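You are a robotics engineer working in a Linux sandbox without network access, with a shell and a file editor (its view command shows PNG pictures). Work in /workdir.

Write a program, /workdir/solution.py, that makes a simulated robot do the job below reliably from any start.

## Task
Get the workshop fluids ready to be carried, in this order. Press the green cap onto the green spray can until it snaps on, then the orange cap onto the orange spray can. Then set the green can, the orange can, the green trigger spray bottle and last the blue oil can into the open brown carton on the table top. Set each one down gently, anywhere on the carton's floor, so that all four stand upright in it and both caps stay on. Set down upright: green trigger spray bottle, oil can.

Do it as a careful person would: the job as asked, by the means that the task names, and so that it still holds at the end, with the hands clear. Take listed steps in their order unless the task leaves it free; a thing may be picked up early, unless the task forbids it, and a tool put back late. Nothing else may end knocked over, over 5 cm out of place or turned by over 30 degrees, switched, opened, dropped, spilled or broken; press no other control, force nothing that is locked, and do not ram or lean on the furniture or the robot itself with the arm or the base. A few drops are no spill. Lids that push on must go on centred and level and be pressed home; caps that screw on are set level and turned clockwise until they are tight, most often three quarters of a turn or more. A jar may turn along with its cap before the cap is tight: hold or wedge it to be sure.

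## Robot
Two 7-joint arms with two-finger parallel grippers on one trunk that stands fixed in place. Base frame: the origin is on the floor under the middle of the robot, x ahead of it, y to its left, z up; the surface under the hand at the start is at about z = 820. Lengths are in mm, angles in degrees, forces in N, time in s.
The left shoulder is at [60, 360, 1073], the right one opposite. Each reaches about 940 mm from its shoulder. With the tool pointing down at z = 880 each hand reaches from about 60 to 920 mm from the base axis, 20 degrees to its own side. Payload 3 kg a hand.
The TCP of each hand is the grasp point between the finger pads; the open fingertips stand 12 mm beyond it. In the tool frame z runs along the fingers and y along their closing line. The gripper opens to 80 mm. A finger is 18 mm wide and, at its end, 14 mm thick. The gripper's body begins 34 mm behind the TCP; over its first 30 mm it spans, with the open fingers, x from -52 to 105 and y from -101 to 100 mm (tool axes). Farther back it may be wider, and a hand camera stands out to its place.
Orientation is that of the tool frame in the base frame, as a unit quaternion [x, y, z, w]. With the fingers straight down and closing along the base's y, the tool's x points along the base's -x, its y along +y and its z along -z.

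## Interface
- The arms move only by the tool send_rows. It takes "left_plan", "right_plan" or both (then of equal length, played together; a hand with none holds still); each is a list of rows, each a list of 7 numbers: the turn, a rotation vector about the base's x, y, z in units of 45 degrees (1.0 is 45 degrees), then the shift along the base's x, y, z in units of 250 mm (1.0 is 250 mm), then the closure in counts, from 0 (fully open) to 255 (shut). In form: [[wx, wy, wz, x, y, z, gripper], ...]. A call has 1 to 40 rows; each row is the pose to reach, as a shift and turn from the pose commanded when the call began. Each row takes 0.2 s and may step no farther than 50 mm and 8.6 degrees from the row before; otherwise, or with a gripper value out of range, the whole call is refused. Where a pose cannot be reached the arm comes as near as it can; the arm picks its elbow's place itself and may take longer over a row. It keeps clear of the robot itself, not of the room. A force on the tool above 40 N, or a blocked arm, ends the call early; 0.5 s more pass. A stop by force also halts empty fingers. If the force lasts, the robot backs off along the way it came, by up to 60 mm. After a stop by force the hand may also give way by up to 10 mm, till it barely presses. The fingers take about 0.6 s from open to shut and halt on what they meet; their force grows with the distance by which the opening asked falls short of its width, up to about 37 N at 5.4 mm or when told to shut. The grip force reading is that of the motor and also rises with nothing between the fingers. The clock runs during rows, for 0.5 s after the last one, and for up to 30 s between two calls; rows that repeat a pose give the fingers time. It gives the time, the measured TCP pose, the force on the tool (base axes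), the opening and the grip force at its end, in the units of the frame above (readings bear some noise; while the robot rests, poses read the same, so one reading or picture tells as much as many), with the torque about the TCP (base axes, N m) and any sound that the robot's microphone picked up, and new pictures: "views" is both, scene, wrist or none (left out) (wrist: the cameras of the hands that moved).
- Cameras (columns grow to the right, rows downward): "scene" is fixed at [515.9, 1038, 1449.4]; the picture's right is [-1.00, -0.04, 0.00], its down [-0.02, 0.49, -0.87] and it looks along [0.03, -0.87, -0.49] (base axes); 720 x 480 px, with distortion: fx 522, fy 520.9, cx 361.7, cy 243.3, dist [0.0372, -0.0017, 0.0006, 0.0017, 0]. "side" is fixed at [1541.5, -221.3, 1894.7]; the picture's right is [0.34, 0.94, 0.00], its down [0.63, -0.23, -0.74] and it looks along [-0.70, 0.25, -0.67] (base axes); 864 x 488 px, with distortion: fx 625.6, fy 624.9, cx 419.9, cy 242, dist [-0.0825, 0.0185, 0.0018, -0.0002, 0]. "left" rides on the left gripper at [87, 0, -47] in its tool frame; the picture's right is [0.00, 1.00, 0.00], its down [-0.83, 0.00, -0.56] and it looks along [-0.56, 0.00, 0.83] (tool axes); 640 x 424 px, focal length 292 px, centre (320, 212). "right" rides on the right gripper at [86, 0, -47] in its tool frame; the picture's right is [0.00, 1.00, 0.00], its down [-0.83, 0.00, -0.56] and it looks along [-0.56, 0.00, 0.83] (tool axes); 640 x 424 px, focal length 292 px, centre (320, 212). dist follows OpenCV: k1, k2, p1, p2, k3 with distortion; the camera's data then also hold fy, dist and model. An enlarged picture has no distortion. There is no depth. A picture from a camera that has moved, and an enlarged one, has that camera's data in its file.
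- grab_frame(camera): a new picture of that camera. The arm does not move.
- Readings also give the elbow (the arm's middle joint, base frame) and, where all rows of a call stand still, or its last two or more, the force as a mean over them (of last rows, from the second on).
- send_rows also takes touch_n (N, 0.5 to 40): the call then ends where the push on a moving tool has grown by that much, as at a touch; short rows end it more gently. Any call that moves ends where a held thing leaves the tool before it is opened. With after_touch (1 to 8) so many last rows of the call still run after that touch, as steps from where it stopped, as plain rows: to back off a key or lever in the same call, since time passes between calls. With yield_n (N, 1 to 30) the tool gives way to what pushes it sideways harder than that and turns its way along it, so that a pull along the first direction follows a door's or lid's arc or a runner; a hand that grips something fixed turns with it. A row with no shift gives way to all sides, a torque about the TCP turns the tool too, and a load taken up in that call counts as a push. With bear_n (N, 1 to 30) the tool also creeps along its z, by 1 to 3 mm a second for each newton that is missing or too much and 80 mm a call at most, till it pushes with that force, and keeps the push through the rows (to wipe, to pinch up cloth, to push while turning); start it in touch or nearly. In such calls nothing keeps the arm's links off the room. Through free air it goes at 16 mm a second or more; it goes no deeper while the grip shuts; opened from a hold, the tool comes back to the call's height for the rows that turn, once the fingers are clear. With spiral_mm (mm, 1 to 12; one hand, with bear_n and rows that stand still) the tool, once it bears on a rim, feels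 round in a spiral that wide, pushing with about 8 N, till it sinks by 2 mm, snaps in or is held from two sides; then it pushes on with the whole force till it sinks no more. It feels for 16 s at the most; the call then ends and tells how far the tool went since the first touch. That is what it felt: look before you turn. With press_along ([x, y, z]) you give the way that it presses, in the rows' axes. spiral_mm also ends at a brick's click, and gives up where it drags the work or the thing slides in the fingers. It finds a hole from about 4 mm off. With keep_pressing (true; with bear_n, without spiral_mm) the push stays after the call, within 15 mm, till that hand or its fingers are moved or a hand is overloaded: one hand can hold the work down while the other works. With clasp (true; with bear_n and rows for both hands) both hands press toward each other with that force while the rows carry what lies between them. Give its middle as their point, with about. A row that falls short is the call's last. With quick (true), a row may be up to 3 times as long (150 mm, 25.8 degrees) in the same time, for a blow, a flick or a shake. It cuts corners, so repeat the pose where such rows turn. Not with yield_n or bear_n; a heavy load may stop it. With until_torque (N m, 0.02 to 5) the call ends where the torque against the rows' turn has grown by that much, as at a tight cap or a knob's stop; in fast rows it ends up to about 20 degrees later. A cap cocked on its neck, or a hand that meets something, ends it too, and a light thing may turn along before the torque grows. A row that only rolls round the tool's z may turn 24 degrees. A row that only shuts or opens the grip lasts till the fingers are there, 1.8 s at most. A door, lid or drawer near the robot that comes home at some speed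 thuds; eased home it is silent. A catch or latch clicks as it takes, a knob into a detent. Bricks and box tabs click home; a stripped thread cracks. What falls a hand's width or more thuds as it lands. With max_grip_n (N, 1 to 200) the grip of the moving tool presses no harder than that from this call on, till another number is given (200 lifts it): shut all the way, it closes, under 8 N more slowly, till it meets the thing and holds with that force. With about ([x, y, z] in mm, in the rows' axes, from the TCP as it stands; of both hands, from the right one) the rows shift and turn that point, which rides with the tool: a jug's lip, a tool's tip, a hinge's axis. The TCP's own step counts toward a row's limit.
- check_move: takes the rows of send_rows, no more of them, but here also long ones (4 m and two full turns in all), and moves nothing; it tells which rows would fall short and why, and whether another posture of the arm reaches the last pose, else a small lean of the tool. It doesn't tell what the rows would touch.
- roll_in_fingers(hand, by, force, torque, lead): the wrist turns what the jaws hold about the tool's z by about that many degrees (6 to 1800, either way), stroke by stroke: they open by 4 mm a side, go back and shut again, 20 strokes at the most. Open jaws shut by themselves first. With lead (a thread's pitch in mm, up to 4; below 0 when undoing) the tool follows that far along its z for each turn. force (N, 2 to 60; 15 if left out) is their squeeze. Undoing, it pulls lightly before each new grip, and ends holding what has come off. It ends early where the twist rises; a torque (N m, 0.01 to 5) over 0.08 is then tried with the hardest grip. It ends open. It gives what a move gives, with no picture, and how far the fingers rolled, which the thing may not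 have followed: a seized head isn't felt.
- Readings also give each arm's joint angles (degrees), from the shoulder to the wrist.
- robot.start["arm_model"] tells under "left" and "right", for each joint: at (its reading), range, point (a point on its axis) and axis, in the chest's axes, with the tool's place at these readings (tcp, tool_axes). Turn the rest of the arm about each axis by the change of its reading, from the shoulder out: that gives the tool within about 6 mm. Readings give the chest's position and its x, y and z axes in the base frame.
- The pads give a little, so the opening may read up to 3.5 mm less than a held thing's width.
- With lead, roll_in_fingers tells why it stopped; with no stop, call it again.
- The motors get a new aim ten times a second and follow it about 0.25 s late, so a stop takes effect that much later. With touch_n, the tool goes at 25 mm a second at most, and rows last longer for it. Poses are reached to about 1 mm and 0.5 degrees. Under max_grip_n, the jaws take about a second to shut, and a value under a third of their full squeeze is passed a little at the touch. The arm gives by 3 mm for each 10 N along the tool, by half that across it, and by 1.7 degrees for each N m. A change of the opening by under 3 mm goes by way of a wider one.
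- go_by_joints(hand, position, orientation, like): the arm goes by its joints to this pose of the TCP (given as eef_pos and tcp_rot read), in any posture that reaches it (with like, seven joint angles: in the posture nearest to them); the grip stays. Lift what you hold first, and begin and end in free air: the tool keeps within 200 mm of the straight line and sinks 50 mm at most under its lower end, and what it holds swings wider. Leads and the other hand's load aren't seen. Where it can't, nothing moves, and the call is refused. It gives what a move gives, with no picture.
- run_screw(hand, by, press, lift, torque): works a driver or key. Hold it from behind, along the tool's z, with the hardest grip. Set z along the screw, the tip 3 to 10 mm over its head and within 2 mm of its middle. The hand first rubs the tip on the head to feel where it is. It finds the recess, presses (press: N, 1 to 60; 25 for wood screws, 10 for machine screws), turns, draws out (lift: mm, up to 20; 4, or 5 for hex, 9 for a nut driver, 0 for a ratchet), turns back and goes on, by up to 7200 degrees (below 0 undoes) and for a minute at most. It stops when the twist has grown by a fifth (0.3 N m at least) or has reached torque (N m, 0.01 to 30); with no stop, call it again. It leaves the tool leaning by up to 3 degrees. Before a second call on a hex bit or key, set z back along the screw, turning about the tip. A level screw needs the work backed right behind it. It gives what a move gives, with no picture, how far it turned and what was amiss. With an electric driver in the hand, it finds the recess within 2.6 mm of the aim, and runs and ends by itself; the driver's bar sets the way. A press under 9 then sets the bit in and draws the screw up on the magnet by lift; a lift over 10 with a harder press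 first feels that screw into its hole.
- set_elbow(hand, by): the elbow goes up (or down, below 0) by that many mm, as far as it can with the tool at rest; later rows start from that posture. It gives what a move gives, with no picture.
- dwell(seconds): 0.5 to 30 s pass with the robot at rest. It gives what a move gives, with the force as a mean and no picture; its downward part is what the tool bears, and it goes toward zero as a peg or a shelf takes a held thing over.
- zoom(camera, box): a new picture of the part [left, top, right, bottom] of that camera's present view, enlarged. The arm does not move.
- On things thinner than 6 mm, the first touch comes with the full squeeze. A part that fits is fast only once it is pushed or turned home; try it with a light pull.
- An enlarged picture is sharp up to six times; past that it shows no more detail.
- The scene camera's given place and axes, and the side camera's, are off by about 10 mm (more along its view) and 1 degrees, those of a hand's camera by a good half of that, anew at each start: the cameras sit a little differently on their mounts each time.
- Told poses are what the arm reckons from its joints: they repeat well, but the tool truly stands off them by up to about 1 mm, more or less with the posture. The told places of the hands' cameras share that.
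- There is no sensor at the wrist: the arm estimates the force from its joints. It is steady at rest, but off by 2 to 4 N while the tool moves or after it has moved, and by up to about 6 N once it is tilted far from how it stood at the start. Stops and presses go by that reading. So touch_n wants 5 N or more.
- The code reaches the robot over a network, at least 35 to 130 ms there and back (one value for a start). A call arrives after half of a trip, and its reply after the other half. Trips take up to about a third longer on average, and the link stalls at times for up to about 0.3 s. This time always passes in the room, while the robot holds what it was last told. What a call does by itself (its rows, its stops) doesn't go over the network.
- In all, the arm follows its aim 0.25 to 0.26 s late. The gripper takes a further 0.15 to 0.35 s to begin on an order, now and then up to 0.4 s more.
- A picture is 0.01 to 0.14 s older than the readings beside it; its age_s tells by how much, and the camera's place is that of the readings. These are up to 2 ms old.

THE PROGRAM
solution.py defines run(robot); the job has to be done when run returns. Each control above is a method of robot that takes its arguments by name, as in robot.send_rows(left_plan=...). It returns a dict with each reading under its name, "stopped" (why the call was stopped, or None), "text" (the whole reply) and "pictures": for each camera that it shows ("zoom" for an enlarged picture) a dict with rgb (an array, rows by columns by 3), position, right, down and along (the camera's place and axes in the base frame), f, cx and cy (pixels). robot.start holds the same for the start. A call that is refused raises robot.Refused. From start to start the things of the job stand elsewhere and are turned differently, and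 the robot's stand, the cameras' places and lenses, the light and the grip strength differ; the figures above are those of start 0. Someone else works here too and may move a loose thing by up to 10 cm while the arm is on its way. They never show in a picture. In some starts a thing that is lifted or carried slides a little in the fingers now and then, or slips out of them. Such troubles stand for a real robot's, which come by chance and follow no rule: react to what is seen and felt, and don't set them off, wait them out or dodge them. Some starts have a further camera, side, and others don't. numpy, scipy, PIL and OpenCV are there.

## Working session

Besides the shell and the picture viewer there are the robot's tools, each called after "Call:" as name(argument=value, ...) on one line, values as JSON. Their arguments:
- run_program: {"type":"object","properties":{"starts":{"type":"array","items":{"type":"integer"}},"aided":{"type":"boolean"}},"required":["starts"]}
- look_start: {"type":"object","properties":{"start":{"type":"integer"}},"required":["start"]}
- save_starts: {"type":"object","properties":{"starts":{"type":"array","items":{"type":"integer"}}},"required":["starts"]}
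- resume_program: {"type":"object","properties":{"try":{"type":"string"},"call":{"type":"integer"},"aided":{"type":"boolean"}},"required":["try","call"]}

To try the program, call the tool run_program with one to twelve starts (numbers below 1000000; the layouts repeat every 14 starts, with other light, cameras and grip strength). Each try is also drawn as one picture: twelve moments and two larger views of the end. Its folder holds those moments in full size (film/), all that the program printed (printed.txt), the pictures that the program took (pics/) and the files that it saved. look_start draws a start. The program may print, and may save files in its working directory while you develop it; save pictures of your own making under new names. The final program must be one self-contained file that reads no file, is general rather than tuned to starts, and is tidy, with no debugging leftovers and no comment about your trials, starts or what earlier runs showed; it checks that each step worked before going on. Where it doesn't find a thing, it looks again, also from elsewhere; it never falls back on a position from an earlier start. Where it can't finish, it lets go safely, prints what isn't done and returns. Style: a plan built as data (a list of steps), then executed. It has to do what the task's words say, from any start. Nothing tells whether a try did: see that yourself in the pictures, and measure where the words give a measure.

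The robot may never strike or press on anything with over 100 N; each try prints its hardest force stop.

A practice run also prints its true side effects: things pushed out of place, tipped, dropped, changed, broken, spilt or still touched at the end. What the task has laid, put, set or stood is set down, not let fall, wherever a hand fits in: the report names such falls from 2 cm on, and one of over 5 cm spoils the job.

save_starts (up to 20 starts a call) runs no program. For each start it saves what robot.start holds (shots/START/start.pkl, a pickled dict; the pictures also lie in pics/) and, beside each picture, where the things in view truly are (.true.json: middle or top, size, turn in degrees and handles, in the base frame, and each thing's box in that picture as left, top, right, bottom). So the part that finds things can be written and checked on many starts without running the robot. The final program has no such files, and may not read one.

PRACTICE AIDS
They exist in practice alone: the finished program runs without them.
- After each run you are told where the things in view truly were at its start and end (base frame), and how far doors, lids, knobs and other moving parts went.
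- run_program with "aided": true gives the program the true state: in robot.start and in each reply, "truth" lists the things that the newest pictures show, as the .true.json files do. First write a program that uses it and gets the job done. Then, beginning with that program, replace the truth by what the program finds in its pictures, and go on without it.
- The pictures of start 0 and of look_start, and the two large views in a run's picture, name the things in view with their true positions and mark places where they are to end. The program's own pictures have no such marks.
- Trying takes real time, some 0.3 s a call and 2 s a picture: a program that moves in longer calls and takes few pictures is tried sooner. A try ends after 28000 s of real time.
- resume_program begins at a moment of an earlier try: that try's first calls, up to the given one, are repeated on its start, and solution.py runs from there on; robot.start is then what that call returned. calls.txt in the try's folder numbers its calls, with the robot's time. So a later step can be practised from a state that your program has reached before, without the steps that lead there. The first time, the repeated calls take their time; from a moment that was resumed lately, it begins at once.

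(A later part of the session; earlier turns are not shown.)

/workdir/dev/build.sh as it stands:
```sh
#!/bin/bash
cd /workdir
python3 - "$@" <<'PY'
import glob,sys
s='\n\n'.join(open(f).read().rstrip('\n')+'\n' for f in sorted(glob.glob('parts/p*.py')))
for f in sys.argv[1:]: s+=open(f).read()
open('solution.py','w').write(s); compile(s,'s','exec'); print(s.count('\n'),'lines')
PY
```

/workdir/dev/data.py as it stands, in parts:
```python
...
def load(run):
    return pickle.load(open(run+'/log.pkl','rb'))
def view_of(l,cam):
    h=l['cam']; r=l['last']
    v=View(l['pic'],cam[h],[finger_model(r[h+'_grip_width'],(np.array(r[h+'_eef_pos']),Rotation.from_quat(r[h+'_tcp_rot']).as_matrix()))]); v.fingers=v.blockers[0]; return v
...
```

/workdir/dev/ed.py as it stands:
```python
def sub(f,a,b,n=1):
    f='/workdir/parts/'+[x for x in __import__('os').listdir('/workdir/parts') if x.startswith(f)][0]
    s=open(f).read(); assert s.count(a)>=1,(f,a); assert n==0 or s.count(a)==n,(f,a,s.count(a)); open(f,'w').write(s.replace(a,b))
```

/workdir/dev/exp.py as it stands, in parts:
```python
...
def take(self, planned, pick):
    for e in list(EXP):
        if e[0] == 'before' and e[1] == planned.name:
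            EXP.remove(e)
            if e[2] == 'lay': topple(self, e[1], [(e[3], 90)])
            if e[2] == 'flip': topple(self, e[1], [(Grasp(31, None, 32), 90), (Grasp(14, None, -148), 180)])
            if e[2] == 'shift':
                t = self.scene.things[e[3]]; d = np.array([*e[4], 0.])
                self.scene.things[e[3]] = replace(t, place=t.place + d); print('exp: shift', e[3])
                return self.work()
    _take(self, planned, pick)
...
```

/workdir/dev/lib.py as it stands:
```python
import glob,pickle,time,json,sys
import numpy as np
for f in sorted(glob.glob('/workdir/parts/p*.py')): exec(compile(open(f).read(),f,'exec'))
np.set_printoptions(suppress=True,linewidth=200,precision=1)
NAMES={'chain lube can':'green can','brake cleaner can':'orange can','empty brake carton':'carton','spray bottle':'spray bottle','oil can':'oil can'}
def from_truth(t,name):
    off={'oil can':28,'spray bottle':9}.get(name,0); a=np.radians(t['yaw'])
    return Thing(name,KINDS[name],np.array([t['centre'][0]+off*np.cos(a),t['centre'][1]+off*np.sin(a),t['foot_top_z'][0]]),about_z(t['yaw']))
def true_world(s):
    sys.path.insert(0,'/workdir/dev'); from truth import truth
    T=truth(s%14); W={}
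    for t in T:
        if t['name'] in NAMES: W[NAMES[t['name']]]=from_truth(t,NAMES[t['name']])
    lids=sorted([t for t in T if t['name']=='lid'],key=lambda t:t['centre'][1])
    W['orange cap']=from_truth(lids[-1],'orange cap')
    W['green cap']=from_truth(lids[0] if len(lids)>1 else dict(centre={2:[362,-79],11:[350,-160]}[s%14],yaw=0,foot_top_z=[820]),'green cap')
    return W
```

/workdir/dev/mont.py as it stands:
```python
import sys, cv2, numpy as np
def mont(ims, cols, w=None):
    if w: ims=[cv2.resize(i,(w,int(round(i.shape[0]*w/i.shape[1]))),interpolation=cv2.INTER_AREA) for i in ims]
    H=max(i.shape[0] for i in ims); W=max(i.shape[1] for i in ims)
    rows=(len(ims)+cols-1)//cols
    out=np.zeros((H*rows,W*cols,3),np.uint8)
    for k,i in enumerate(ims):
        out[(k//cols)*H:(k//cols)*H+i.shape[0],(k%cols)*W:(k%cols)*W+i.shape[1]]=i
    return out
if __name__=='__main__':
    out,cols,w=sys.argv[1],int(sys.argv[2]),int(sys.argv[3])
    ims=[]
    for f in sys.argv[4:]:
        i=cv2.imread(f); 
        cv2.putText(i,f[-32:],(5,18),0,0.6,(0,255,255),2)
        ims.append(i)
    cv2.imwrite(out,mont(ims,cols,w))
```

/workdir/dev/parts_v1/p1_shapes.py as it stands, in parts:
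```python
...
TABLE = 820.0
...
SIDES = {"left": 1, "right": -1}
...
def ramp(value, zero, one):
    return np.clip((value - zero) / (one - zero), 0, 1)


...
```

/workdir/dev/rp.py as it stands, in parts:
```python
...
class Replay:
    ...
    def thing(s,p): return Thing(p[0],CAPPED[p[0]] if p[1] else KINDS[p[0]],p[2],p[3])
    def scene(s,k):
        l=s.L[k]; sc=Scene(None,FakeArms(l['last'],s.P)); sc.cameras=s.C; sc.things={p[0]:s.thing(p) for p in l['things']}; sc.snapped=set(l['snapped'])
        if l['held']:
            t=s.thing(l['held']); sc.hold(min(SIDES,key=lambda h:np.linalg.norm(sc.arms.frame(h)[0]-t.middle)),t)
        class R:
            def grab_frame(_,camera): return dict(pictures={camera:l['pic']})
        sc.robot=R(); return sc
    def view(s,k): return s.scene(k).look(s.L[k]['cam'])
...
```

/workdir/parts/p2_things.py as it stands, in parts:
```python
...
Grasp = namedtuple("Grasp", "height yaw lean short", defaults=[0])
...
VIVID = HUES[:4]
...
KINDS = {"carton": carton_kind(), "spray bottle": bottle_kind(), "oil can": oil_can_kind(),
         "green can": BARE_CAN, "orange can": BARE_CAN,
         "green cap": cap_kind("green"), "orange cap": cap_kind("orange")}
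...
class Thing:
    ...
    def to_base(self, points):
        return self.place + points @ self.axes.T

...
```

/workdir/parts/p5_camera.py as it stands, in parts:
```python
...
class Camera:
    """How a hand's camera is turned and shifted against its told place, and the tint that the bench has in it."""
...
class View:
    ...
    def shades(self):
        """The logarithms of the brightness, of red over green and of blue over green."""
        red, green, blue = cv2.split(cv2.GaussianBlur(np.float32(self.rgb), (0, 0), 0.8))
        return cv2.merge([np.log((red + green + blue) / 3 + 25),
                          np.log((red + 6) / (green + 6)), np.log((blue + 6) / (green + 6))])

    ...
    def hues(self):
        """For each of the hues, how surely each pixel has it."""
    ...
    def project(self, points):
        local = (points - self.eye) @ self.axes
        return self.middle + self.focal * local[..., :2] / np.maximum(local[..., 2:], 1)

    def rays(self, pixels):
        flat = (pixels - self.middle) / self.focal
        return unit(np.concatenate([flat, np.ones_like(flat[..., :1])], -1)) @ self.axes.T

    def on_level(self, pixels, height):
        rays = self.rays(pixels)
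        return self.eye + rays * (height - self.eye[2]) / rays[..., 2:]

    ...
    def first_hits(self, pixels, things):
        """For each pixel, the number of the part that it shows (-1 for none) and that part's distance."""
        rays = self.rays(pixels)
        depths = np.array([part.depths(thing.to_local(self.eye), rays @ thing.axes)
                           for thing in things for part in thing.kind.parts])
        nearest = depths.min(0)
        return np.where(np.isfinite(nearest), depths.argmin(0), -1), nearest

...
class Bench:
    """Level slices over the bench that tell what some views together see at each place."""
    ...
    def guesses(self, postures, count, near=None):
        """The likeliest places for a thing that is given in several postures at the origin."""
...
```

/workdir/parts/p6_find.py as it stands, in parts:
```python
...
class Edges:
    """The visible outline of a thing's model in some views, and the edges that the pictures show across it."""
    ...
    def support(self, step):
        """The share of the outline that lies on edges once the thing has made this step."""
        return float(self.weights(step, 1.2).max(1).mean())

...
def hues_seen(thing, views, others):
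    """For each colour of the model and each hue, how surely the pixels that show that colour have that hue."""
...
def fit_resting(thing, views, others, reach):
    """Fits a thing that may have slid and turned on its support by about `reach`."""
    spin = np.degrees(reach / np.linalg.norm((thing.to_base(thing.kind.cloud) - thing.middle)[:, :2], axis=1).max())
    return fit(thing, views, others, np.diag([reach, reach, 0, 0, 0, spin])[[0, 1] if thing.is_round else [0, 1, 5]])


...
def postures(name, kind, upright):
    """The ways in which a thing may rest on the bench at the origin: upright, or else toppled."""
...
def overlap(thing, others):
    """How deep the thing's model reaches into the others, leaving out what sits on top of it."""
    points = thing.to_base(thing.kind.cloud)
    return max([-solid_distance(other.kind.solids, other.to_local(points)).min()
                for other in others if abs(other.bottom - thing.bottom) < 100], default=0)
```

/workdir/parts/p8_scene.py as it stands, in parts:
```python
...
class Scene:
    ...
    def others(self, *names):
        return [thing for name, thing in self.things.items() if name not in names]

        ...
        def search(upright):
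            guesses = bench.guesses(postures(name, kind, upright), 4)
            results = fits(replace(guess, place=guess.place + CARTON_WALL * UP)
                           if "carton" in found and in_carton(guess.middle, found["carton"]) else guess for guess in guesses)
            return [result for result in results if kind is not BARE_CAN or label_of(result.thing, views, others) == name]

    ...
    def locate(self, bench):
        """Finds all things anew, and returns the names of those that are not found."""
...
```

View /workdir/runs/016_start1004/film.png

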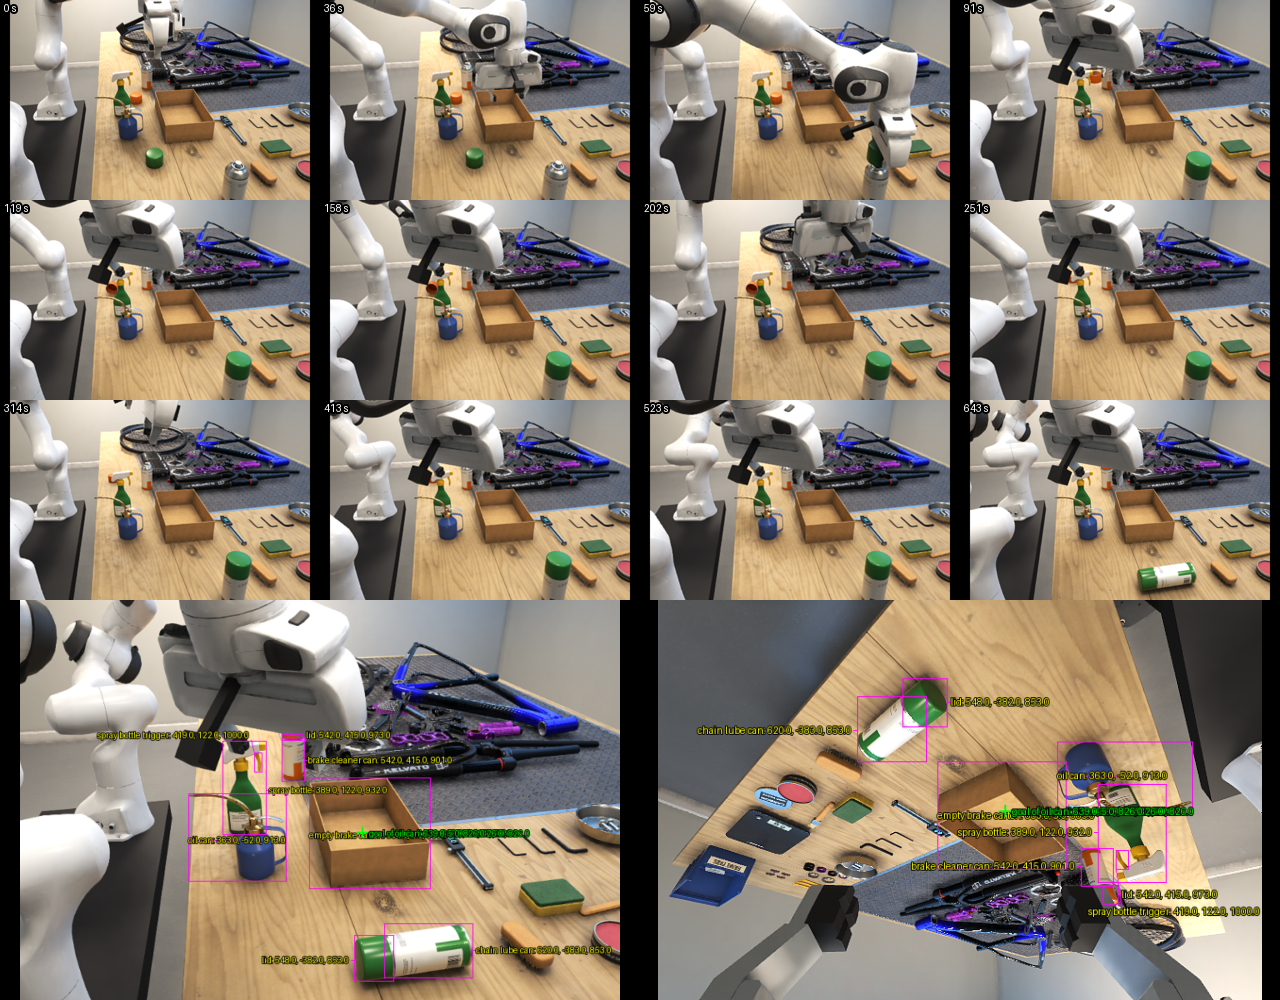

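```bash
cd /workdir; export OPENBLAS_NUM_THREADS=1; cat > dev/t18.py <<'E'
exec(open('/workdir/dev/rp.py').read().split("if __name__")[0])
R=Replay('016_start1004'); ks=[k for k,l in enumerate(R.L) if l['tag']=='survey']
print({h:(c.bench,c.mount) for h,c in R.C.items()})
ims=[]
for K,name in((ks[0:12],'orange cap'),(ks[36:48],'orange cap'),(ks[-18:-6],'orange can')):
    V=[R.view(k) for k in K]; sc=R.scene(K[0]) if K[0] else R.scene(12); t=sc.things[name]
    f=fit_resting(t,V,sc.others(),10); print(name,f.thing.place,round(f.merit,2),f.size)
    n=0
    for k,v in zip(K,V):
        e=Edges(f.thing,[v],sc.others(),5)
        if len(e.pixel)>5:
            h=hues_seen(f.thing,[v],sc.others()).get('orange'); c=v.project(f.thing.to_base(np.array([0,0,25+130*(name=='orange can')])))
            x,y=np.int32(np.clip(c,[50,50],[589,373])); cc=np.int32(np.clip(c,0,v.size-1))
            print('  ',k,len(e.pixel),round(e.support(np.zeros(6)),2),h and round(h['orange'].mean(),2),v.rgb[cc[1],cc[0]],(v.shades[cc[1],cc[0],1:]-v.camera.bench).round(2).tolist())
            if n<6: ims.append(cv2.resize(v.rgb[y-50:y+50,x-50:x+50,::-1],(200,200))); n+=1
    ims+=[ims[0]*0]*(6-n)
cv2.imwrite('/workdir/dev/m1.png',mont(ims,6,200))
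E
python3 dev/t18.py
```

```text
{'left': (array([ 0.2, -0.4], dtype=float32), array([-0.3, -0. ,  0.5,  0.9,  0.4, -6. ])), 'right': (array([ 0.2, -0.3], dtype=float32), array([  0.4,   0.1,   0. ,   1.5,   1.4, -11.6]))}
orange cap [459.  249.7 820. ] 0.39 322
   1 21 0.84 0.97 [175  70  14] [0.6899999976158142, -1.0299999713897705]
   2 41 0.31 0.11 [232 147  63] [0.25, -0.4399999976158142]
   3 48 0.41 0.45 [255 223 170] [-0.05000000074505806, 0.05999999865889549]
   4 38 0.35 0.21 [235 149  64] [0.25, -0.44999998807907104]
   6 35 0.25 0.12 [250 190 115] [0.07999999821186066, -0.12999999523162842]
   7 23 0.73 0.71 [254 212 159] [-0.0, 0.03999999910593033]
   8 35 0.58 0.45 [246 164  82] [0.20000000298023224, -0.28999999165534973]
   9 12 0.73 0.7 [255 202 167] [0.15000000596046448, 0.10000000149011612]
   10 36 0.36 0.38 [252 177  95] [0.15000000596046448, -0.25]
   11 33 0.44 0.72 [252 142  65] [0.36000001430511475, -0.3799999952316284]
orange cap [347.3 569.8 820. ] 0.36 190
   51 14 0.13 0.45 [174 113  87] [0.20999999344348907, 0.10000000149011612]
   54 40 0.46 0.42 [255 181  90] [0.14000000059604645, -0.3199999928474426]
   56 43 0.42 0.27 [255 178  94] [0.1599999964237213, -0.25999999046325684]
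   58 38 0.48 0.28 [250 158  67] [0.25, -0.4699999988079071]
   60 39 0.43 0.48 [235 148  61] [0.25, -0.4699999988079071]
   61 16 0.43 0.89 [174  74  16] [0.6299999952316284, -0.8600000143051147]
orange can [542.4 415.5 819.5] 0.25 580
   142 111 0.58 0.42 [253 170  82] [0.20000000298023224, -0.33000001311302185]
   143 20 0.47 None [93 92 90] [-0.18000000715255737, 0.30000001192092896]
   144 112 0.57 0.35 [253 180 104] [0.14000000059604645, -0.17000000178813934]
   146 81 0.52 0.35 [251 180 101] [0.12999999523162842, -0.20000000298023224]
   148 70 0.49 0.24 [254 208 135] [0.0, -0.05999999865889549]
   150 65 0.27 0.08 [254 171  79] [0.1899999976158142, -0.3700000047683716]
   152 108 0.41 0.37 [250 167  74] [0.1899999976158142, -0.4099999964237213]
   153 13 0.25 None [246 209 151] [-0.019999999552965164, 0.0]
```

View /workdir/dev/m1.png

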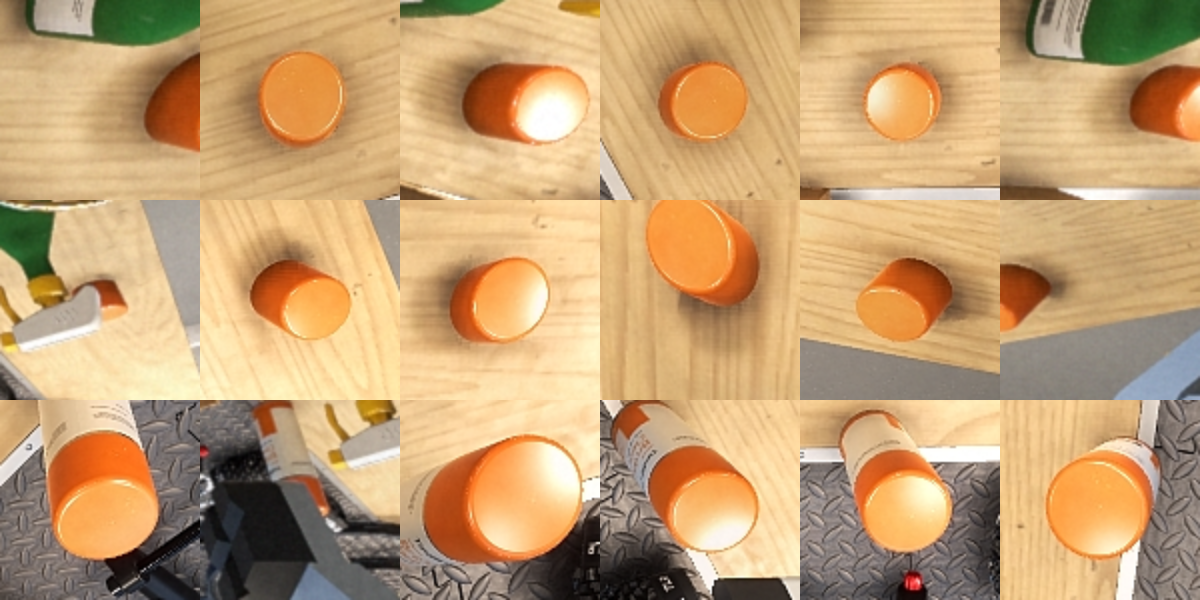

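```bash
cd /workdir; export OPENBLAS_NUM_THREADS=1; cat > dev/t20.py <<'E'
exec(open('/workdir/dev/rp.py').read().split("if __name__")[0])
# merits of true things in the first and the last survey
runs=[r.split('/')[-2] for p in sys.argv[1:] for r in sorted(glob.glob('/workdir/runs/'+p+'/log.pkl'))]
for run in runs:
    R=Replay(run); V=[R.view(k) for k in range(12)]; sc=R.scene(12); out=run[4:]+' bench%3d '%np.median(V[2].rgb[...,0][V[2].hues['wood']>.9])
    for n in KINDS: out+=' %s %2.0f'%(''.join(w[0] for w in n.split())+n[-1],100*fit_resting(sc.things[n],V,sc.others(),10).merit)
    ks=[k for k,l in enumerate(R.L) if l['tag']=='survey'][-12:]; sc=R.scene(ks[0]); V=[R.view(k) for k in ks]; out+=' |'
    for n in sc.things: out+=' %s %2.0f'%(''.join(w[0] for w in n.split())+n[-1],100*fit_resting(sc.things[n],V,sc.others(),10).merit)
    print(out,flush=True)
E
(python3 dev/t20.py '012*' '014*' '015*' > dev/o1.txt & python3 dev/t20.py '013*' '016*' > dev/o2.txt; wait); cat dev/o1.txt dev/o2.txt
```

```text
start28 bench138  cn 52 sbe 41 ocn 46 gcn 56 ocn 54 gcp 46 ocp 56 | cn 52 sbe 21 ocn 18 gcn 45
start36 bench177  cn 50 sbe 48 ocn 50 gcn 58 ocn 55 gcp 51 ocp 53 |
start37 bench154  cn 52 sbe 47 ocn 56 gcn 48 ocn 64 gcp 57 ocp 62 |Traceback (most recent call last):
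  File "/workdir/dev/t20.py", line 6, in <module>
    for n in KINDS: out+=' %s %2.0f'%(''.join(w[0] for w in n.split())+n[-1],100*fit_resting(sc.things[n],V,sc.others(),10).merit)
                                                                                             ~~~~~~~~~^^^
KeyError: 'oil can'
Traceback (most recent call last):
  File "/workdir/dev/t20.py", line 6, in <module>
    for n in KINDS: out+=' %s %2.0f'%(''.join(w[0] for w in n.split())+n[-1],100*fit_resting(sc.things[n],V,sc.others(),10).merit)
                                                                                             ~~~~~~~~~^^^
KeyError: 'oil can'
```

```bash
cd /workdir; export OPENBLAS_NUM_THREADS=1; cat > dev/t20.py <<'E'
exec(open('/workdir/dev/rp.py').read().split("if __name__")[0])
# merits of true things in the first and the last survey
runs=[r.split('/')[-2] for p in sys.argv[1:] for r in sorted(glob.glob('/workdir/runs/'+p+'/log.pkl'))]
SH={'carton':'box','spray bottle':'bot','oil can':'oil','green can':'G','orange can':'O','green cap':'g','orange cap':'o'}
for run in runs:
    R=Replay(run); gs=[list(g) for t,g in itertools.groupby(range(len(R.L)),key=lambda k:R.L[k]['tag']=='survey') if t]
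    V=[R.view(k) for k in gs[0]]; sc=R.scene(gs[0][-1]+1); out=run[4:]+' n%d bench%3d '%(len(V),np.median(V[2].rgb[...,0][V[2].hues['wood']>.9]))
    for n in KINDS: out+=' %s %2.0f'%(SH[n],100*fit_resting(sc.things[n],V,sc.others(),10).merit)
    ks=gs[-1][-12:]; sc=R.scene(ks[0]); V=[R.view(k) for k in ks]; out+=' | n%d'%len(gs[-1])
    for n in KINDS:
        if n in sc.things: out+=' %s %2.0f'%(SH[n],100*fit_resting(sc.things[n],V,sc.others(),10).merit)
    print(out,flush=True)
E
(python3 dev/t20.py '012*' '014*' '015*' > dev/o1.txt & python3 dev/t20.py '013*' '016*' > dev/o2.txt; wait); cat dev/o1.txt dev/o2.txt; grep -h locate runs/013_start38/trace.txt | cut -c1-80
```

```text
start28 n12 bench138  box 52 bot 41 oil 46 G 56 O 54 g 46 o 56 | n6 box 57 bot 38 oil 45 G 49 O 47
start29 n18 bench178  box 60 bot 52 oil 57 G 63 O 64 g 62 o 67 | n6 box 65 bot 51 oil 52 G 67 O 71
start30 n12 bench179  box 53 bot 55 oil 55 G 67 O 57 g 64 o 61 | n6 box 58 bot 48 oil 52 G 64 O 66
start31 n12 bench205  box 57 bot 54 oil 65 G 62 O 62 g 66 o 68 | n6 box 64 bot 52 oil 55 G 66 O 60
start32 n12 bench200  box 55 bot 53 oil 61 G 52 O 61 g 59 o 67 | n6 box 65 bot 47 oil 52 G 51 O 57
start33 n12 bench206  box 55 bot 50 oil 56 G 61 O 58 g 50 o 51 | n6 box 60 bot 48 oil 56 G 50 O 47
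start34 n12 bench171  box 53 bot 46 oil 52 G 60 O 67 g 44 o 61 | n6 box 53 bot 47 oil 50 G 56 O 47
start35 n12 bench206  box 55 bot 47 oil 62 G 58 O 56 g 64 o 63 | n6 box 63 bot 52 oil 56 G 66 O 55
start45 n12 bench197  box 60 bot 52 oil 65 G 59 O 67 g 66 o 67 | n36 box 59 bot 50 oil 62 G 56 O 62 g 58 o 67
start48 n12 bench156  box 54 bot 50 oil 57 G 55 O 65 g 53 o 66 | n12 box 58 bot 47 oil 53 G 62 O 58
start49 n12 bench171  box 56 bot 52 oil 63 G 62 O 52 g 60 o 60 | n12 box 64 bot 50 oil 54 G 63 O 64
start50 n12 bench193  box 58 bot 53 oil 64 G 63 O 60 g 62 o 67 | n12 box 61 bot 51 oil 50 G 63 O 62
start1000 n12 bench178  box 55 bot 43 oil 62 G 66 O 57 g 58 o 60 | n12 box 54 bot 46 oil 54 G 56 O 49
start1001 n12 bench199  box 58 bot 52 oil 64 G 61 O 55 g 66 o 60 | n12 box 63 bot 51 oil 51 G 63 O 56
start1002 n12 bench143  box 53 bot 53 oil 63 G 55 O 59 g 53 o 49 | n12 box 54 bot 44 oil 50 G 50 O 53
start1003 n12 bench155  box 61 bot 50 oil 63 G 62 O 58 g 66 o 66 | n90 box 62 oil 64 G 62 O 65
start36 n12 bench177  box 50 bot 48 oil 50 G 58 O 55 g 51 o 53 | n6 box 57 bot 45 oil 53 G 51 O 45
start37 n12 bench154  box 52 bot 47 oil 56 G 48 O 64 g 57 o 62 | n6 box 61 bot 44 oil 51 G 45 O 48
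start38 n18 bench172  box 55 bot 53 oil 57 G 61 O 55 g 62 o 57 | n6 box 63 bot 45 oil 57 G 63 O 57
start39 n12 bench168  box 52 bot 50 oil 52 G 61 O 50 g 61 o 66 | n6 box 53 bot 54 oil 56 G 70 O 68
start40 n12 bench178  box 47 bot 49 oil 54 G 48 O 55 g 60 o 66 | n6 box 53 bot 48 oil 49 G 57 O 54
start41 n12 bench164  box 55 bot 54 oil 64 G 57 O 67 g 66 o 66 | n6 box 62 bot 51 oil 55 G 58 O 61
start42 n12 bench183  box 58 bot 51 oil 60 G 54 O 59 g 55 o 55 | n6 box 66 bot 53 oil 52 G 64 O 62
start43 n12 bench202  box 53 bot 51 oil 53 G 56 O 64 g 50 o 54 | n6 box 56 bot 46 oil 49 G 57 O 57
start44 n12 bench190  box 55 bot 53 oil 65 G 67 O 57 g 68 o 58 | n6 box 62 bot 49 oil 57 G 60 O 63
start45 n12 bench197  box 60 bot 52 oil 66 G 60 O 66 g 66 o 67 | n78 box 53 bot 50 oil 64 G 54 O 59 o 67
start46 n12 bench161  box 55 bot 48 oil 54 G 56 O 65 g 54 o 60 | n6 box 59 bot 46 oil 50 G 57 O 57
start47 n12 bench167  box 55 bot 52 oil 59 G 63 O 55 g 60 o 72 | n6 box 63 bot 52 oil 53 G 56 O 61
start1000 n12 bench177  box 54 bot 45 oil 63 G 66 O 56 g 57 o 61 | n12 box 56 bot 49 oil 54 G 58 O 50
start1003 n12 bench155  box 61 bot 51 oil 63 G 62 O 57 g 65 o 68 | n90 box 60 oil 65 G 61 O 59
start1004 n12 bench202  box 59 bot 55 oil 64 G 60 O 63 g 65 o 39 | n18 box 57 bot 54 oil 60 G 59 O 21
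start1005 n12 bench156  box 49 bot 50 oil 51 G 57 O 54 g  0 o 64 | n12 box 52 bot 46 oil 54 G 59 O 58
locate 12 missing ['oil can'] carton[639, 5, 820]y87t0 spray bottle[379, 122, 82
locate 18 missing [] carton[639, 5, 820]y87t0 spray bottle[379, 122, 820]y180t0 
locate 6 missing [] carton[639, 5, 820]y87t0 green can[687, -26, 823]y37t0 orang
```

```bash
cd /workdir; export OPENBLAS_NUM_THREADS=1; cat > dev/t21.py <<'E'
exec(open('/workdir/dev/rp.py').read().split("if __name__")[0])
rng=np.random.default_rng(0); ims=[]
for run in ['016_start1004','012_start33','013_start43','015_start1002','012_start28','012_start31']:
    R=Replay(run); V=[R.view(k) for k in range(12)]; sc=R.scene(12); T=[sc.things['orange cap'],sc.things['carton']]+sc.others('orange cap','carton')
    a=np.full((320,400,3),255,np.uint8); b=a.copy()
    for v in V:
        def put(px,col):
            px=np.int32(px); s=v.shades[px[:,1],px[:,0]]; r,bl=(s[:,1:]-v.camera.bench).T; Rr=v.rgb[px[:,1],px[:,0],0]
            for x,y,z in zip(r,bl,Rr):
                cv2.circle(a,(int(100+x*300),int(90-y*200)),0,col); cv2.circle(b,(int(100+x*300),int(310-z*1.2)),0,col)
        px=rng.random((2500,2))*(v.size-1); h=v.first_hits(px,T+v.blockers)[0]; P=v.on_level(px,TABLE); put(px[(h<0)&(P[:,0]>350)&(P[:,0]<650)&(abs(P[:,1])<450)&(v.rays(px)[:,2]<0)],(160,160,160))
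        put(px[(h>0)&(h<5)],(255,0,0))
        c=v.project(T[0].middle); px=np.clip(c+rng.uniform(-30,30,(500,2)),0,v.size-1); h=v.first_hits(px,T+v.blockers)[0]; put(px[h==0],(0,0,255))
    for im in(a,b):
        for x in(0,.27,.4): cv2.line(im,(int(100+x*300),0),(int(100+x*300),320),(0,160,0))
    cv2.putText(a,run,(5,15),0,.5,(0,0,0)); ims+=[a,b]
cv2.imwrite('/workdir/dev/m1.png',mont(ims,4,400))
E
python3 dev/t21.py
```

```text
(no output)
```

View /workdir/dev/m1.png

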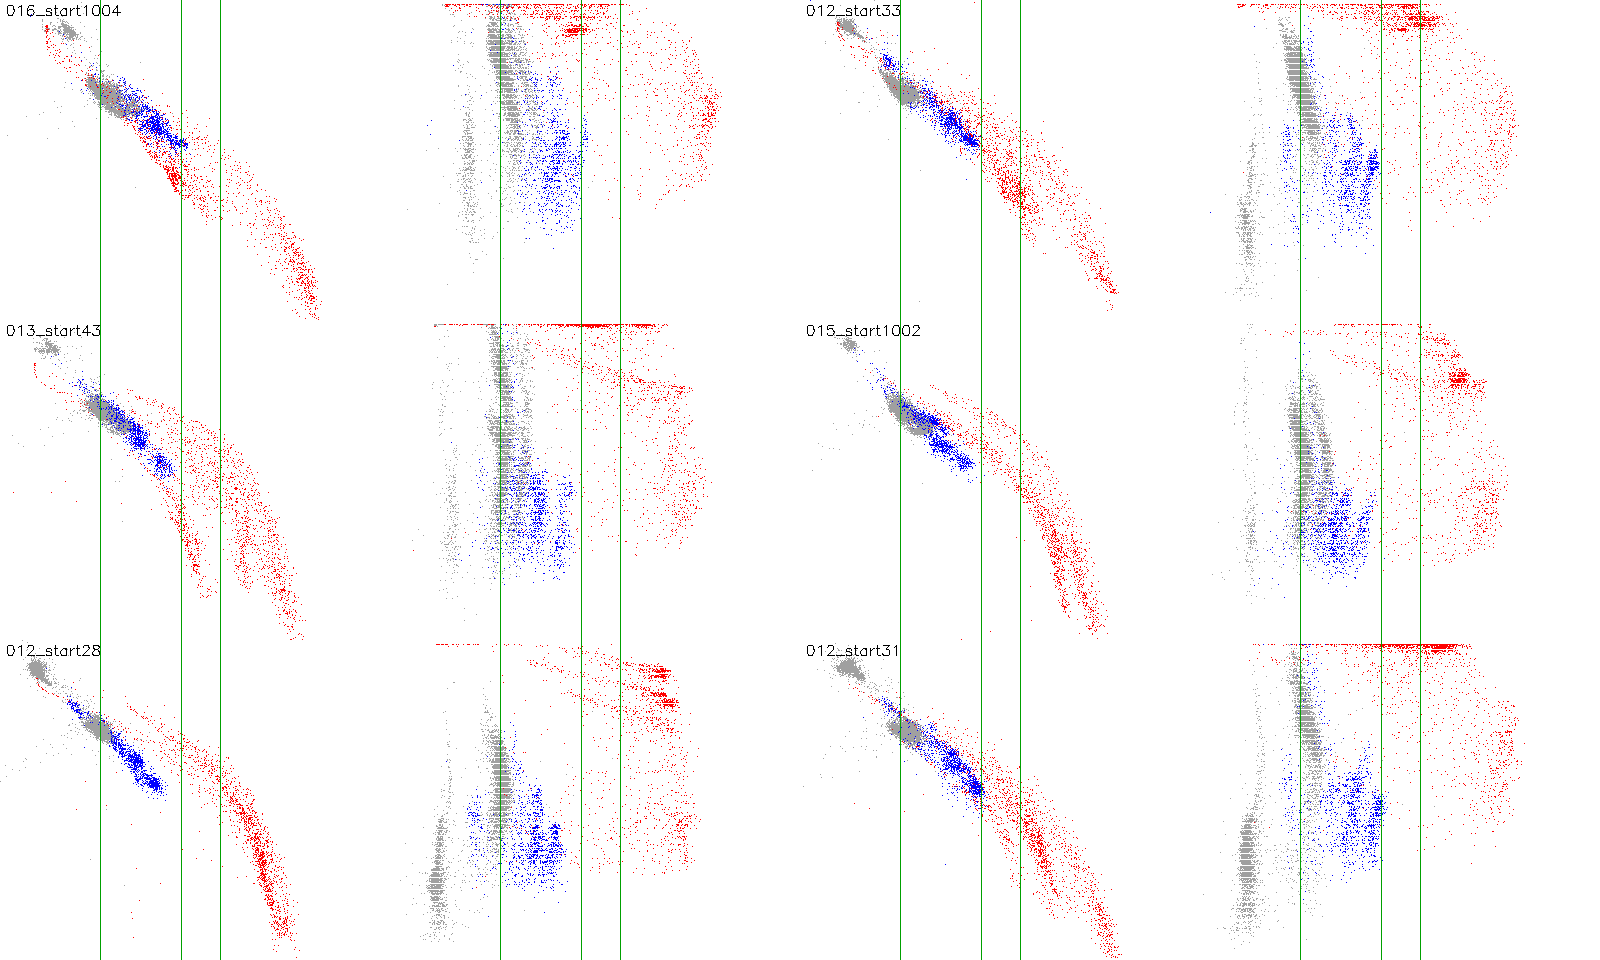

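```bash
cd /workdir/dev; export OPENBLAS_NUM_THREADS=1; python3 - <<'E'
from ed import sub
sub('p5','''        return {"green": ramp(redness, -0.15, -0.33) * ramp(red, -0.08, -0.22),
                "orange": ramp(red, 0.27, 0.40) * ramp(blue, 0.2, 0.05),
''','''        glare = ramp(np.float32(self.rgb[..., 0]), 180, 235)
        return {"green": ramp(redness, -0.15, -0.33) * ramp(red, -0.08, -0.22),
                "orange": ramp(red + 0.21 * glare, 0.27, 0.38) * ramp(blue, 0.2, 0.05),
''')
E
python3 t20.py '016_start1004' '012_start33' '013_start43' '015_start1002'; cat data.py; ls ../shots | tr '\n' ' '; du -sh ../runs ../shots; df -h /workdir | tail -1
```

```text
start1004 n12 bench202  box 59 bot 55 oil 64 G 60 O 63 g 65 o 60 | n18 box 57 bot 54 oil 60 G 59 O 60
start33 n12 bench206  box 55 bot 50 oil 56 G 61 O 58 g 50 o 61 | n6 box 60 bot 48 oil 56 G 50 O 49
start43 n12 bench202  box 53 bot 51 oil 53 G 56 O 64 g 50 o 63 | n6 box 56 bot 46 oil 49 G 57 O 59
start1002 n12 bench143  box 53 bot 53 oil 63 G 55 O 59 g 53 o 52 | n12 box 54 bot 44 oil 50 G 50 O 54
exec(open('/workdir/dev/lib.py').read())
from mont import mont
import os
RUNS=sorted(glob.glob('/workdir/runs/00[89]_start*'),key=lambda r:int(r.split('start')[-1]))
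def load(run):
    return pickle.load(open(run+'/log.pkl','rb'))
def view_of(l,cam):
    h=l['cam']; r=l['last']
    v=View(l['pic'],cam[h],[finger_model(r[h+'_grip_width'],(np.array(r[h+'_eef_pos']),Rotation.from_quat(r[h+'_tcp_rot']).as_matrix()))]); v.fingers=v.blockers[0]; return v
def world_of(l,first=None):
    W={}
    for n,t in (l['true'] if first is None else {**first['true'],**l['true']}).items():
        th=from_truth(t,n)
        if n in l['capped']: th.kind=CAPPED[n]
        W[n]=th
    for n in l['capped']: W.pop(n.replace('can','cap'),None)
    return W
def survey_of(L): return [l for l in L if l['tag'][0]=='S']
def mounts(run):
    f=run.replace('/runs/','/dev/cache/')+'.pkl'; os.makedirs('/workdir/dev/cache',exist_ok=True)
    if not os.path.exists(f):
        import cal0; L=survey_of(load(run))
        pickle.dump({h:cal0.calibrate([cal0.View(l['pic']) for l in L if l['cam']==h],False,zs=0.5) for h in SIDES},open(f,'wb'))
    return pickle.load(open(f,'rb'))
def ids(v,things,step=2):
    px=np.stack(np.meshgrid(np.arange(0,640,step),np.arange(0,424,step)),-1).reshape(-1,2)*1.0
    return v.first_hits(px,things)[0].reshape(-1,len(range(0,640,step)))
def overlay(v,things):
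    I=ids(v,things,1); im=v.rgb[...,::-1].copy()
    e=(I!=np.roll(I,1,0))|(I!=np.roll(I,1,1)); im[e]=(255,0,255); return im

def cams(run,L):
    M=mounts(run); C={h:Camera(M[h][:6]) for h in SIDES}
    for h in SIDES:
        c=np.concatenate([view_of(l,C).shades[::6,::6,1:].reshape(-1,2) for l in survey_of(L) if l['cam']==h])
        c=c[c[:,0]-c[:,1]>0.3]; m=np.median(c,0)
        for _ in range(8): m=c[np.linalg.norm(c-m,axis=1)<0.07].mean(0)
        C[h].bench=m
    return C
def crop(v,t,others,size=380,pad=1.25,hue=None):
    P=v.project(t.to_base(np.concatenate([p.points for p in t.kind.parts]))); lo=np.maximum(P.min(0),0); hi=np.minimum(P.max(0),v.size); c=(lo+hi)/2; s=size/(max((hi-lo).max(),20)*pad)
    A=np.array([[s,0,size/2-s*c[0]],[0,s,size/2-s*c[1]]])
    src=v.rgb[...,::-1] if hue is None else np.uint8(v.hues[hue]*255)[...,None].repeat(3,2)
    im=cv2.warpAffine(np.ascontiguousarray(src),A,(size,size),flags=cv2.INTER_CUBIC)
    for k,p in enumerate(t.kind.parts):
        pts,n=silhouette(v,p,t)
        if len(pts):
            q=v.project(pts); ok=v.first_hits(q-0.6*n,[t,v.fingers]+others)[0]==k
            for a in q[ok]: cv2.circle(im,tuple(np.int32((A@np.r_[a,1]).round())),1,(255,0,255),-1)
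    return im

def cams(run,L):
    f=run.replace('/runs/','/dev/cache/')+'.cam'
    if not os.path.exists(f):
        C={h:Camera() for h in SIDES}
        for h in SIDES: calibrate(C[h],[view_of(l,C) for l in survey_of(L) if l['cam']==h])
        pickle.dump({h:(c.mount,c.bench) for h,c in C.items()},open(f,'wb'))
    return {h:Camera(*x) for h,x in pickle.load(open(f,'rb')).items()}
0 1 10 11 12 13 14 15 16 17 18 19 2 3 4 5 6 7 8 9 4.1G	../runs
115M	../shots
/dev/vda        252G  5.6G   76G   7% /
```

Call:
save_starts(starts=[2000,2001,2002,2003,2004,2005,2006,2007,2008,2009,2010,2011,2012,2013,2014,2015,2016,2017,2018,2019])

```text
shots/2000: start.pkl, pics/000_scene.true.json, pics/000_right.true.json, pics/000_left.true.json, pics/000_side.true.json
shots/2001: start.pkl, pics/000_scene.true.json, pics/000_right.true.json, pics/000_left.true.json, pics/000_side.true.json
shots/2002: start.pkl, pics/000_scene.true.json, pics/000_right.true.json, pics/000_left.true.json, pics/000_side.true.json
shots/2003: start.pkl, pics/000_scene.true.json, pics/000_right.true.json, pics/000_left.true.json, pics/000_side.true.json
shots/2004: start.pkl, pics/000_scene.true.json, pics/000_right.true.json, pics/000_left.true.json, pics/000_side.true.json
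shots/2005: start.pkl, pics/000_scene.true.json, pics/000_right.true.json, pics/000_left.true.json, pics/000_side.true.json
shots/2006: start.pkl, pics/000_scene.true.json, pics/000_right.true.json, pics/000_left.true.json, pics/000_side.true.json
shots/2007: start.pkl, pics/000_scene.true.json, pics/000_right.true.json, pics/000_left.true.json, pics/000_side.true.json
shots/2008: start.pkl, pics/000_scene.true.json, pics/000_right.true.json, pics/000_left.true.json, pics/000_side.true.json
shots/2009: start.pkl, pics/000_scene.true.json, pics/000_right.true.json, pics/000_left.true.json, pics/000_side.true.json
shots/2010: start.pkl, pics/000_scene.true.json, pics/000_right.true.json, pics/000_left.true.json, pics/000_side.true.json
shots/2011: start.pkl, pics/000_scene.true.json, pics/000_right.true.json, pics/000_left.true.json, pics/000_side.true.json
shots/2012: start.pkl, pics/000_scene.true.json, pics/000_right.true.json, pics/000_left.true.json, pics/000_side.true.json
shots/2013: start.pkl, pics/000_scene.true.json, pics/000_right.true.json, pics/000_left.true.json, pics/000_side.true.json
shots/2014: start.pkl, pics/000_scene.true.json, pics/000_right.true.json, pics/000_left.true.json, pics/000_side.true.json
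shots/2015: start.pkl, pics/000_scene.true.json, pics/000_right.true.json, pics/000_left.true.json, pics/000_side.true.json
shots/2016: start.pkl, pics/000_scene.true.json, pics/000_right.true.json, pics/000_left.true.json, pics/000_side.true.json
shots/2017: start.pkl, pics/000_scene.true.json, pics/000_right.true.json, pics/000_left.true.json, pics/000_side.true.json
shots/2018: start.pkl, pics/000_scene.true.json, pics/000_right.true.json, pics/000_left.true.json, pics/000_side.true.json
shots/2019: start.pkl, pics/000_scene.true.json, pics/000_right.true.json, pics/000_left.true.json, pics/000_side.true.json
```

```bash
cd /workdir; export OPENBLAS_NUM_THREADS=1; cat > dev/t22.py <<'E'
exec(open('/workdir/dev/data.py').read())
rows=[]
for d in sorted(glob.glob('/workdir/shots/*'),key=lambda d:int(d.split('/')[-1])):
    s=int(d.split('/')[-1]); st=pickle.load(open(d+'/start.pkl','rb')); W=true_world(s)
    for h in SIDES:
        cam=Camera(); v=view_of(dict(cam=h,last=st,pic=st['pictures'][h]),{h:cam})
        t=v.shades[::6,::6,1:].reshape(-1,2); t=t[t[:,0]-t[:,1]>0.3]; cam.bench=np.median(t,0)
        for _ in range(8): cam.bench=t[np.argsort(np.linalg.norm(t-cam.bench,axis=1))[:len(t)//2]].mean(0)
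        for n in ('green cap','orange cap','spray bottle','oil can'):
            o=[x for k,x in W.items() if k!=n]; f=fit_resting(W[n],[v],o,10)
            if f.size>20:
                H=hues_seen(f.thing,[v],o)
                for c in H:
                    if c in VIVID and len(H[c][c])>10: rows.append((n,c,round(float(H[c][c].mean()),2),round(f.merit,2),s,h))
for key in sorted({r[:2] for r in rows}):
    R=sorted([r for r in rows if r[:2]==key],key=lambda r:r[2]); print(key,len(R),'median',R[len(R)//2][2],[r[2:] for r in R[:5]])
E
cat > dev/t23.py <<'E'
exec(open('/workdir/dev/rp.py').read().split("if __name__")[0])
for run in sys.argv[1:]:
    R=Replay(run); V=[R.view(k) for k in range(12)]; sc=R.scene(0); B=Bench(V); print(run,sc.locate(B)); T=R.scene(18).things['oil can']; print(T.place,T.yaw)
    for g in B.guesses(postures('oil can',KINDS['oil can'],True),6):
        f=fit_resting(g,V,sc.others('oil can'),10); print('  ',g.place,round(g.yaw),f.thing.place,round(f.thing.yaw),round(f.merit,2),round(overlap(f.thing,sc.others('oil can'))))
E
python3 dev/t22.py > dev/o1.txt 2>&1 & python3 dev/t23.py 012_start29 013_start38 > dev/o2.txt 2>&1; wait; cat dev/o1.txt dev/o2.txt
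```

```text
('green cap', 'green') 40 median 0.89 [(0.69, np.float32(0.56), 1, 'right'), (0.69, np.float32(0.65), 4, 'right'), (0.71, np.float32(0.74), 15, 'right'), (0.74, np.float32(0.48), 17, 'right'), (0.76, np.float32(0.53), 3, 'right')]
('oil can', 'blue') 58 median 0.86 [(0.0, np.float32(0.0), 2003, 'right'), (0.6, np.float32(0.17), 2004, 'right'), (0.75, np.float32(0.29), 10, 'right'), (0.75, np.float32(0.55), 12, 'right'), (0.75, np.float32(0.51), 2012, 'left')]
('orange cap', 'orange') 41 median 0.96 [(0.49, np.float32(0.66), 2000, 'left'), (0.52, np.float32(0.13), 2004, 'right'), (0.61, np.float32(0.46), 2, 'left'), (0.72, np.float32(0.39), 15, 'right'), (0.75, np.float32(0.81), 11, 'left')]
('spray bottle', 'green') 51 median 0.96 [(0.01, np.float32(0.0), 2004, 'right'), (0.13, np.float32(0.12), 18, 'right'), (0.35, np.float32(0.25), 11, 'left'), (0.7, np.float32(0.62), 2013, 'left'), (0.72, np.float32(0.63), 8, 'left')]
('spray bottle', 'yellow') 31 median 0.74 [(0.3, np.float32(0.56), 2017, 'left'), (0.39, np.float32(0.45), 18, 'left'), (0.47, np.float32(0.62), 2013, 'left'), (0.51, np.float32(0.62), 2006, 'left'), (0.56, np.float32(0.46), 2011, 'left')]
012_start29 ['oil can']
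[ 443.3 -105.5  820. ] -21.79956037028892
   [ 463.8 -119.4  820. ] -24 [ 462.3 -116.8  820. ] -24 0.15 -16
   [301.2 -45.6 820. ] 156 [295.9 -42.8 820. ] 156 0.0 -81
   [914.9 -61.3 820. ] 84 [916.9 -67.3 820. ] 88 0.0 -137
   [913.6 305.  820. ] 0 [918.8 298.5 820. ] -3 0.01 -223
   [328.7  69.7 820. ] 12 [334.7  76.3 820. ] 11 0.0 17
   [161.3  35.3 820. ] -168 [155.8  31.7 820. ] -168 0.0 -90
013_start38 ['oil can']
[390.2 -56.8 820. ] -8.490341291918785
   [408.7 -69.7 820. ] -12 [398.6 -60.8 820. ] -10 0.23 -71
   [374.9 -71.3 820. ] 84 [383.4 -71.1 820. ] 81 0.15 -101
   [395.1 -58.7 820. ] -96 [390.5 -56.2 820. ] -100 0.31 -41
   [924.9 -16.3 820. ] 84 [923.8 -12.7 820. ] 84 0.0 -147
   [ 924.9 -193.7  820. ] -84 [ 922.5 -189.   820. ] -85 0.0 -155
   [ 673.6 -765.   820. ] 0 [ 667.3 -760.8  820. ] -1 0.0 -213
```

```bash
cd /workdir/dev; export OPENBLAS_NUM_THREADS=1; python3 - <<'E'
from ed import sub
sub('p5','''    def guesses(self, postures, count, near=None):
        """The likeliest places for a thing that is given in several postures at the origin."""''','''    def guesses(self, postures, count, apart=8, near=None):
        """The likeliest places, some cells apart, for a thing that is given in several postures at the origin."""''')
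sub('p5','scores[alike, max(i - 8, 0):i + 9, max(j - 8, 0):j + 9] = -np.inf','scores[alike, max(i - apart, 0):i + apart + 1, max(j - apart, 0):j + apart + 1] = -np.inf')
sub('p8','''        def search(upright):
            guesses = bench.guesses(postures(name, kind, upright), 4)
''','''        def search(upright, count=4, apart=8):
            guesses = bench.guesses(postures(name, kind, upright), count, apart)
''')
sub('p8','''        if results:
            thing = max(''','''        results = results or search(True, 16, 2)
        if results:
            thing = max(''')
sub('p8','thing.is_upright), 2, thing.middle):','thing.is_upright), 2, near=thing.middle):')
E
python3 t23.py 012_start29 013_start38 | grep start; python3 - <<'E'
import cv2,numpy as np
cv2.imwrite('/workdir/dev/m1.png',np.hstack([cv2.imread(f'/workdir/shots/{s}/pics/000_right.png') for s in (2003,2004)]))
E
```

```text
012_start29 []
013_start38 []
```

View /workdir/dev/m1.png

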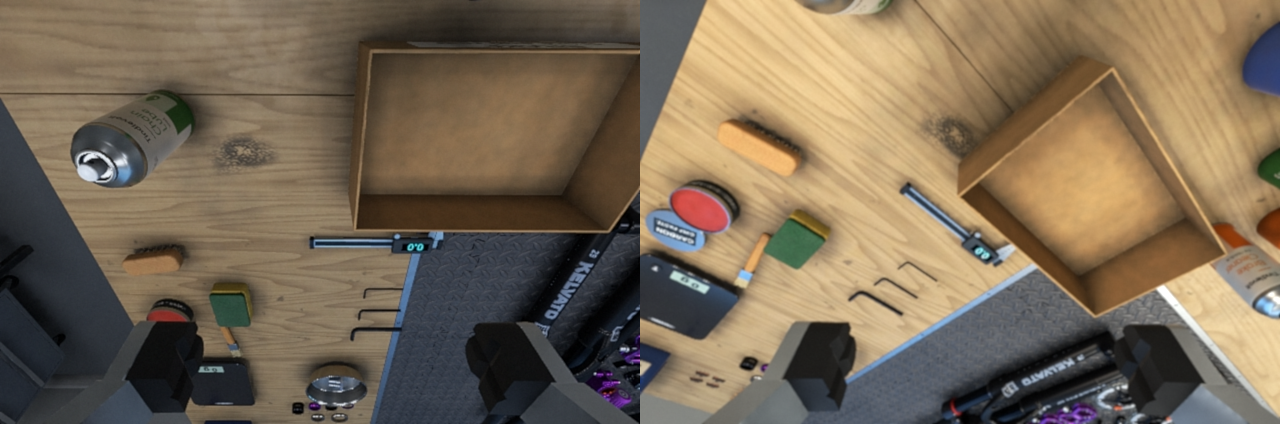

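```bash
cd /workdir/dev; sed -i "s/topple(self, e\[1\], \[(e\[3\], 90)\])/topple(self, e[1], [(e[3], 95 if 'bottle' in e[1] else 90)])/" exp.py
cat > exps.txt <<'E'
{1006:[('before','spray bottle','lay',Grasp(140,90,-88,2))],
 1007:[('before','green can','lay',Grasp(100,None,-90,7)),('prefer','green can',lambda o:abs(o.grasp.lean)==58)],
 1008:[('drop','green can',0.95),('drop','oil can',0.3)],
 1009:[('drop','green cap',0.95),('drop','spray bottle',0.95)],
}
E
cd ..; dev/build.sh dev/spy.py dev/exp.py
```

```text
1823 lines
```

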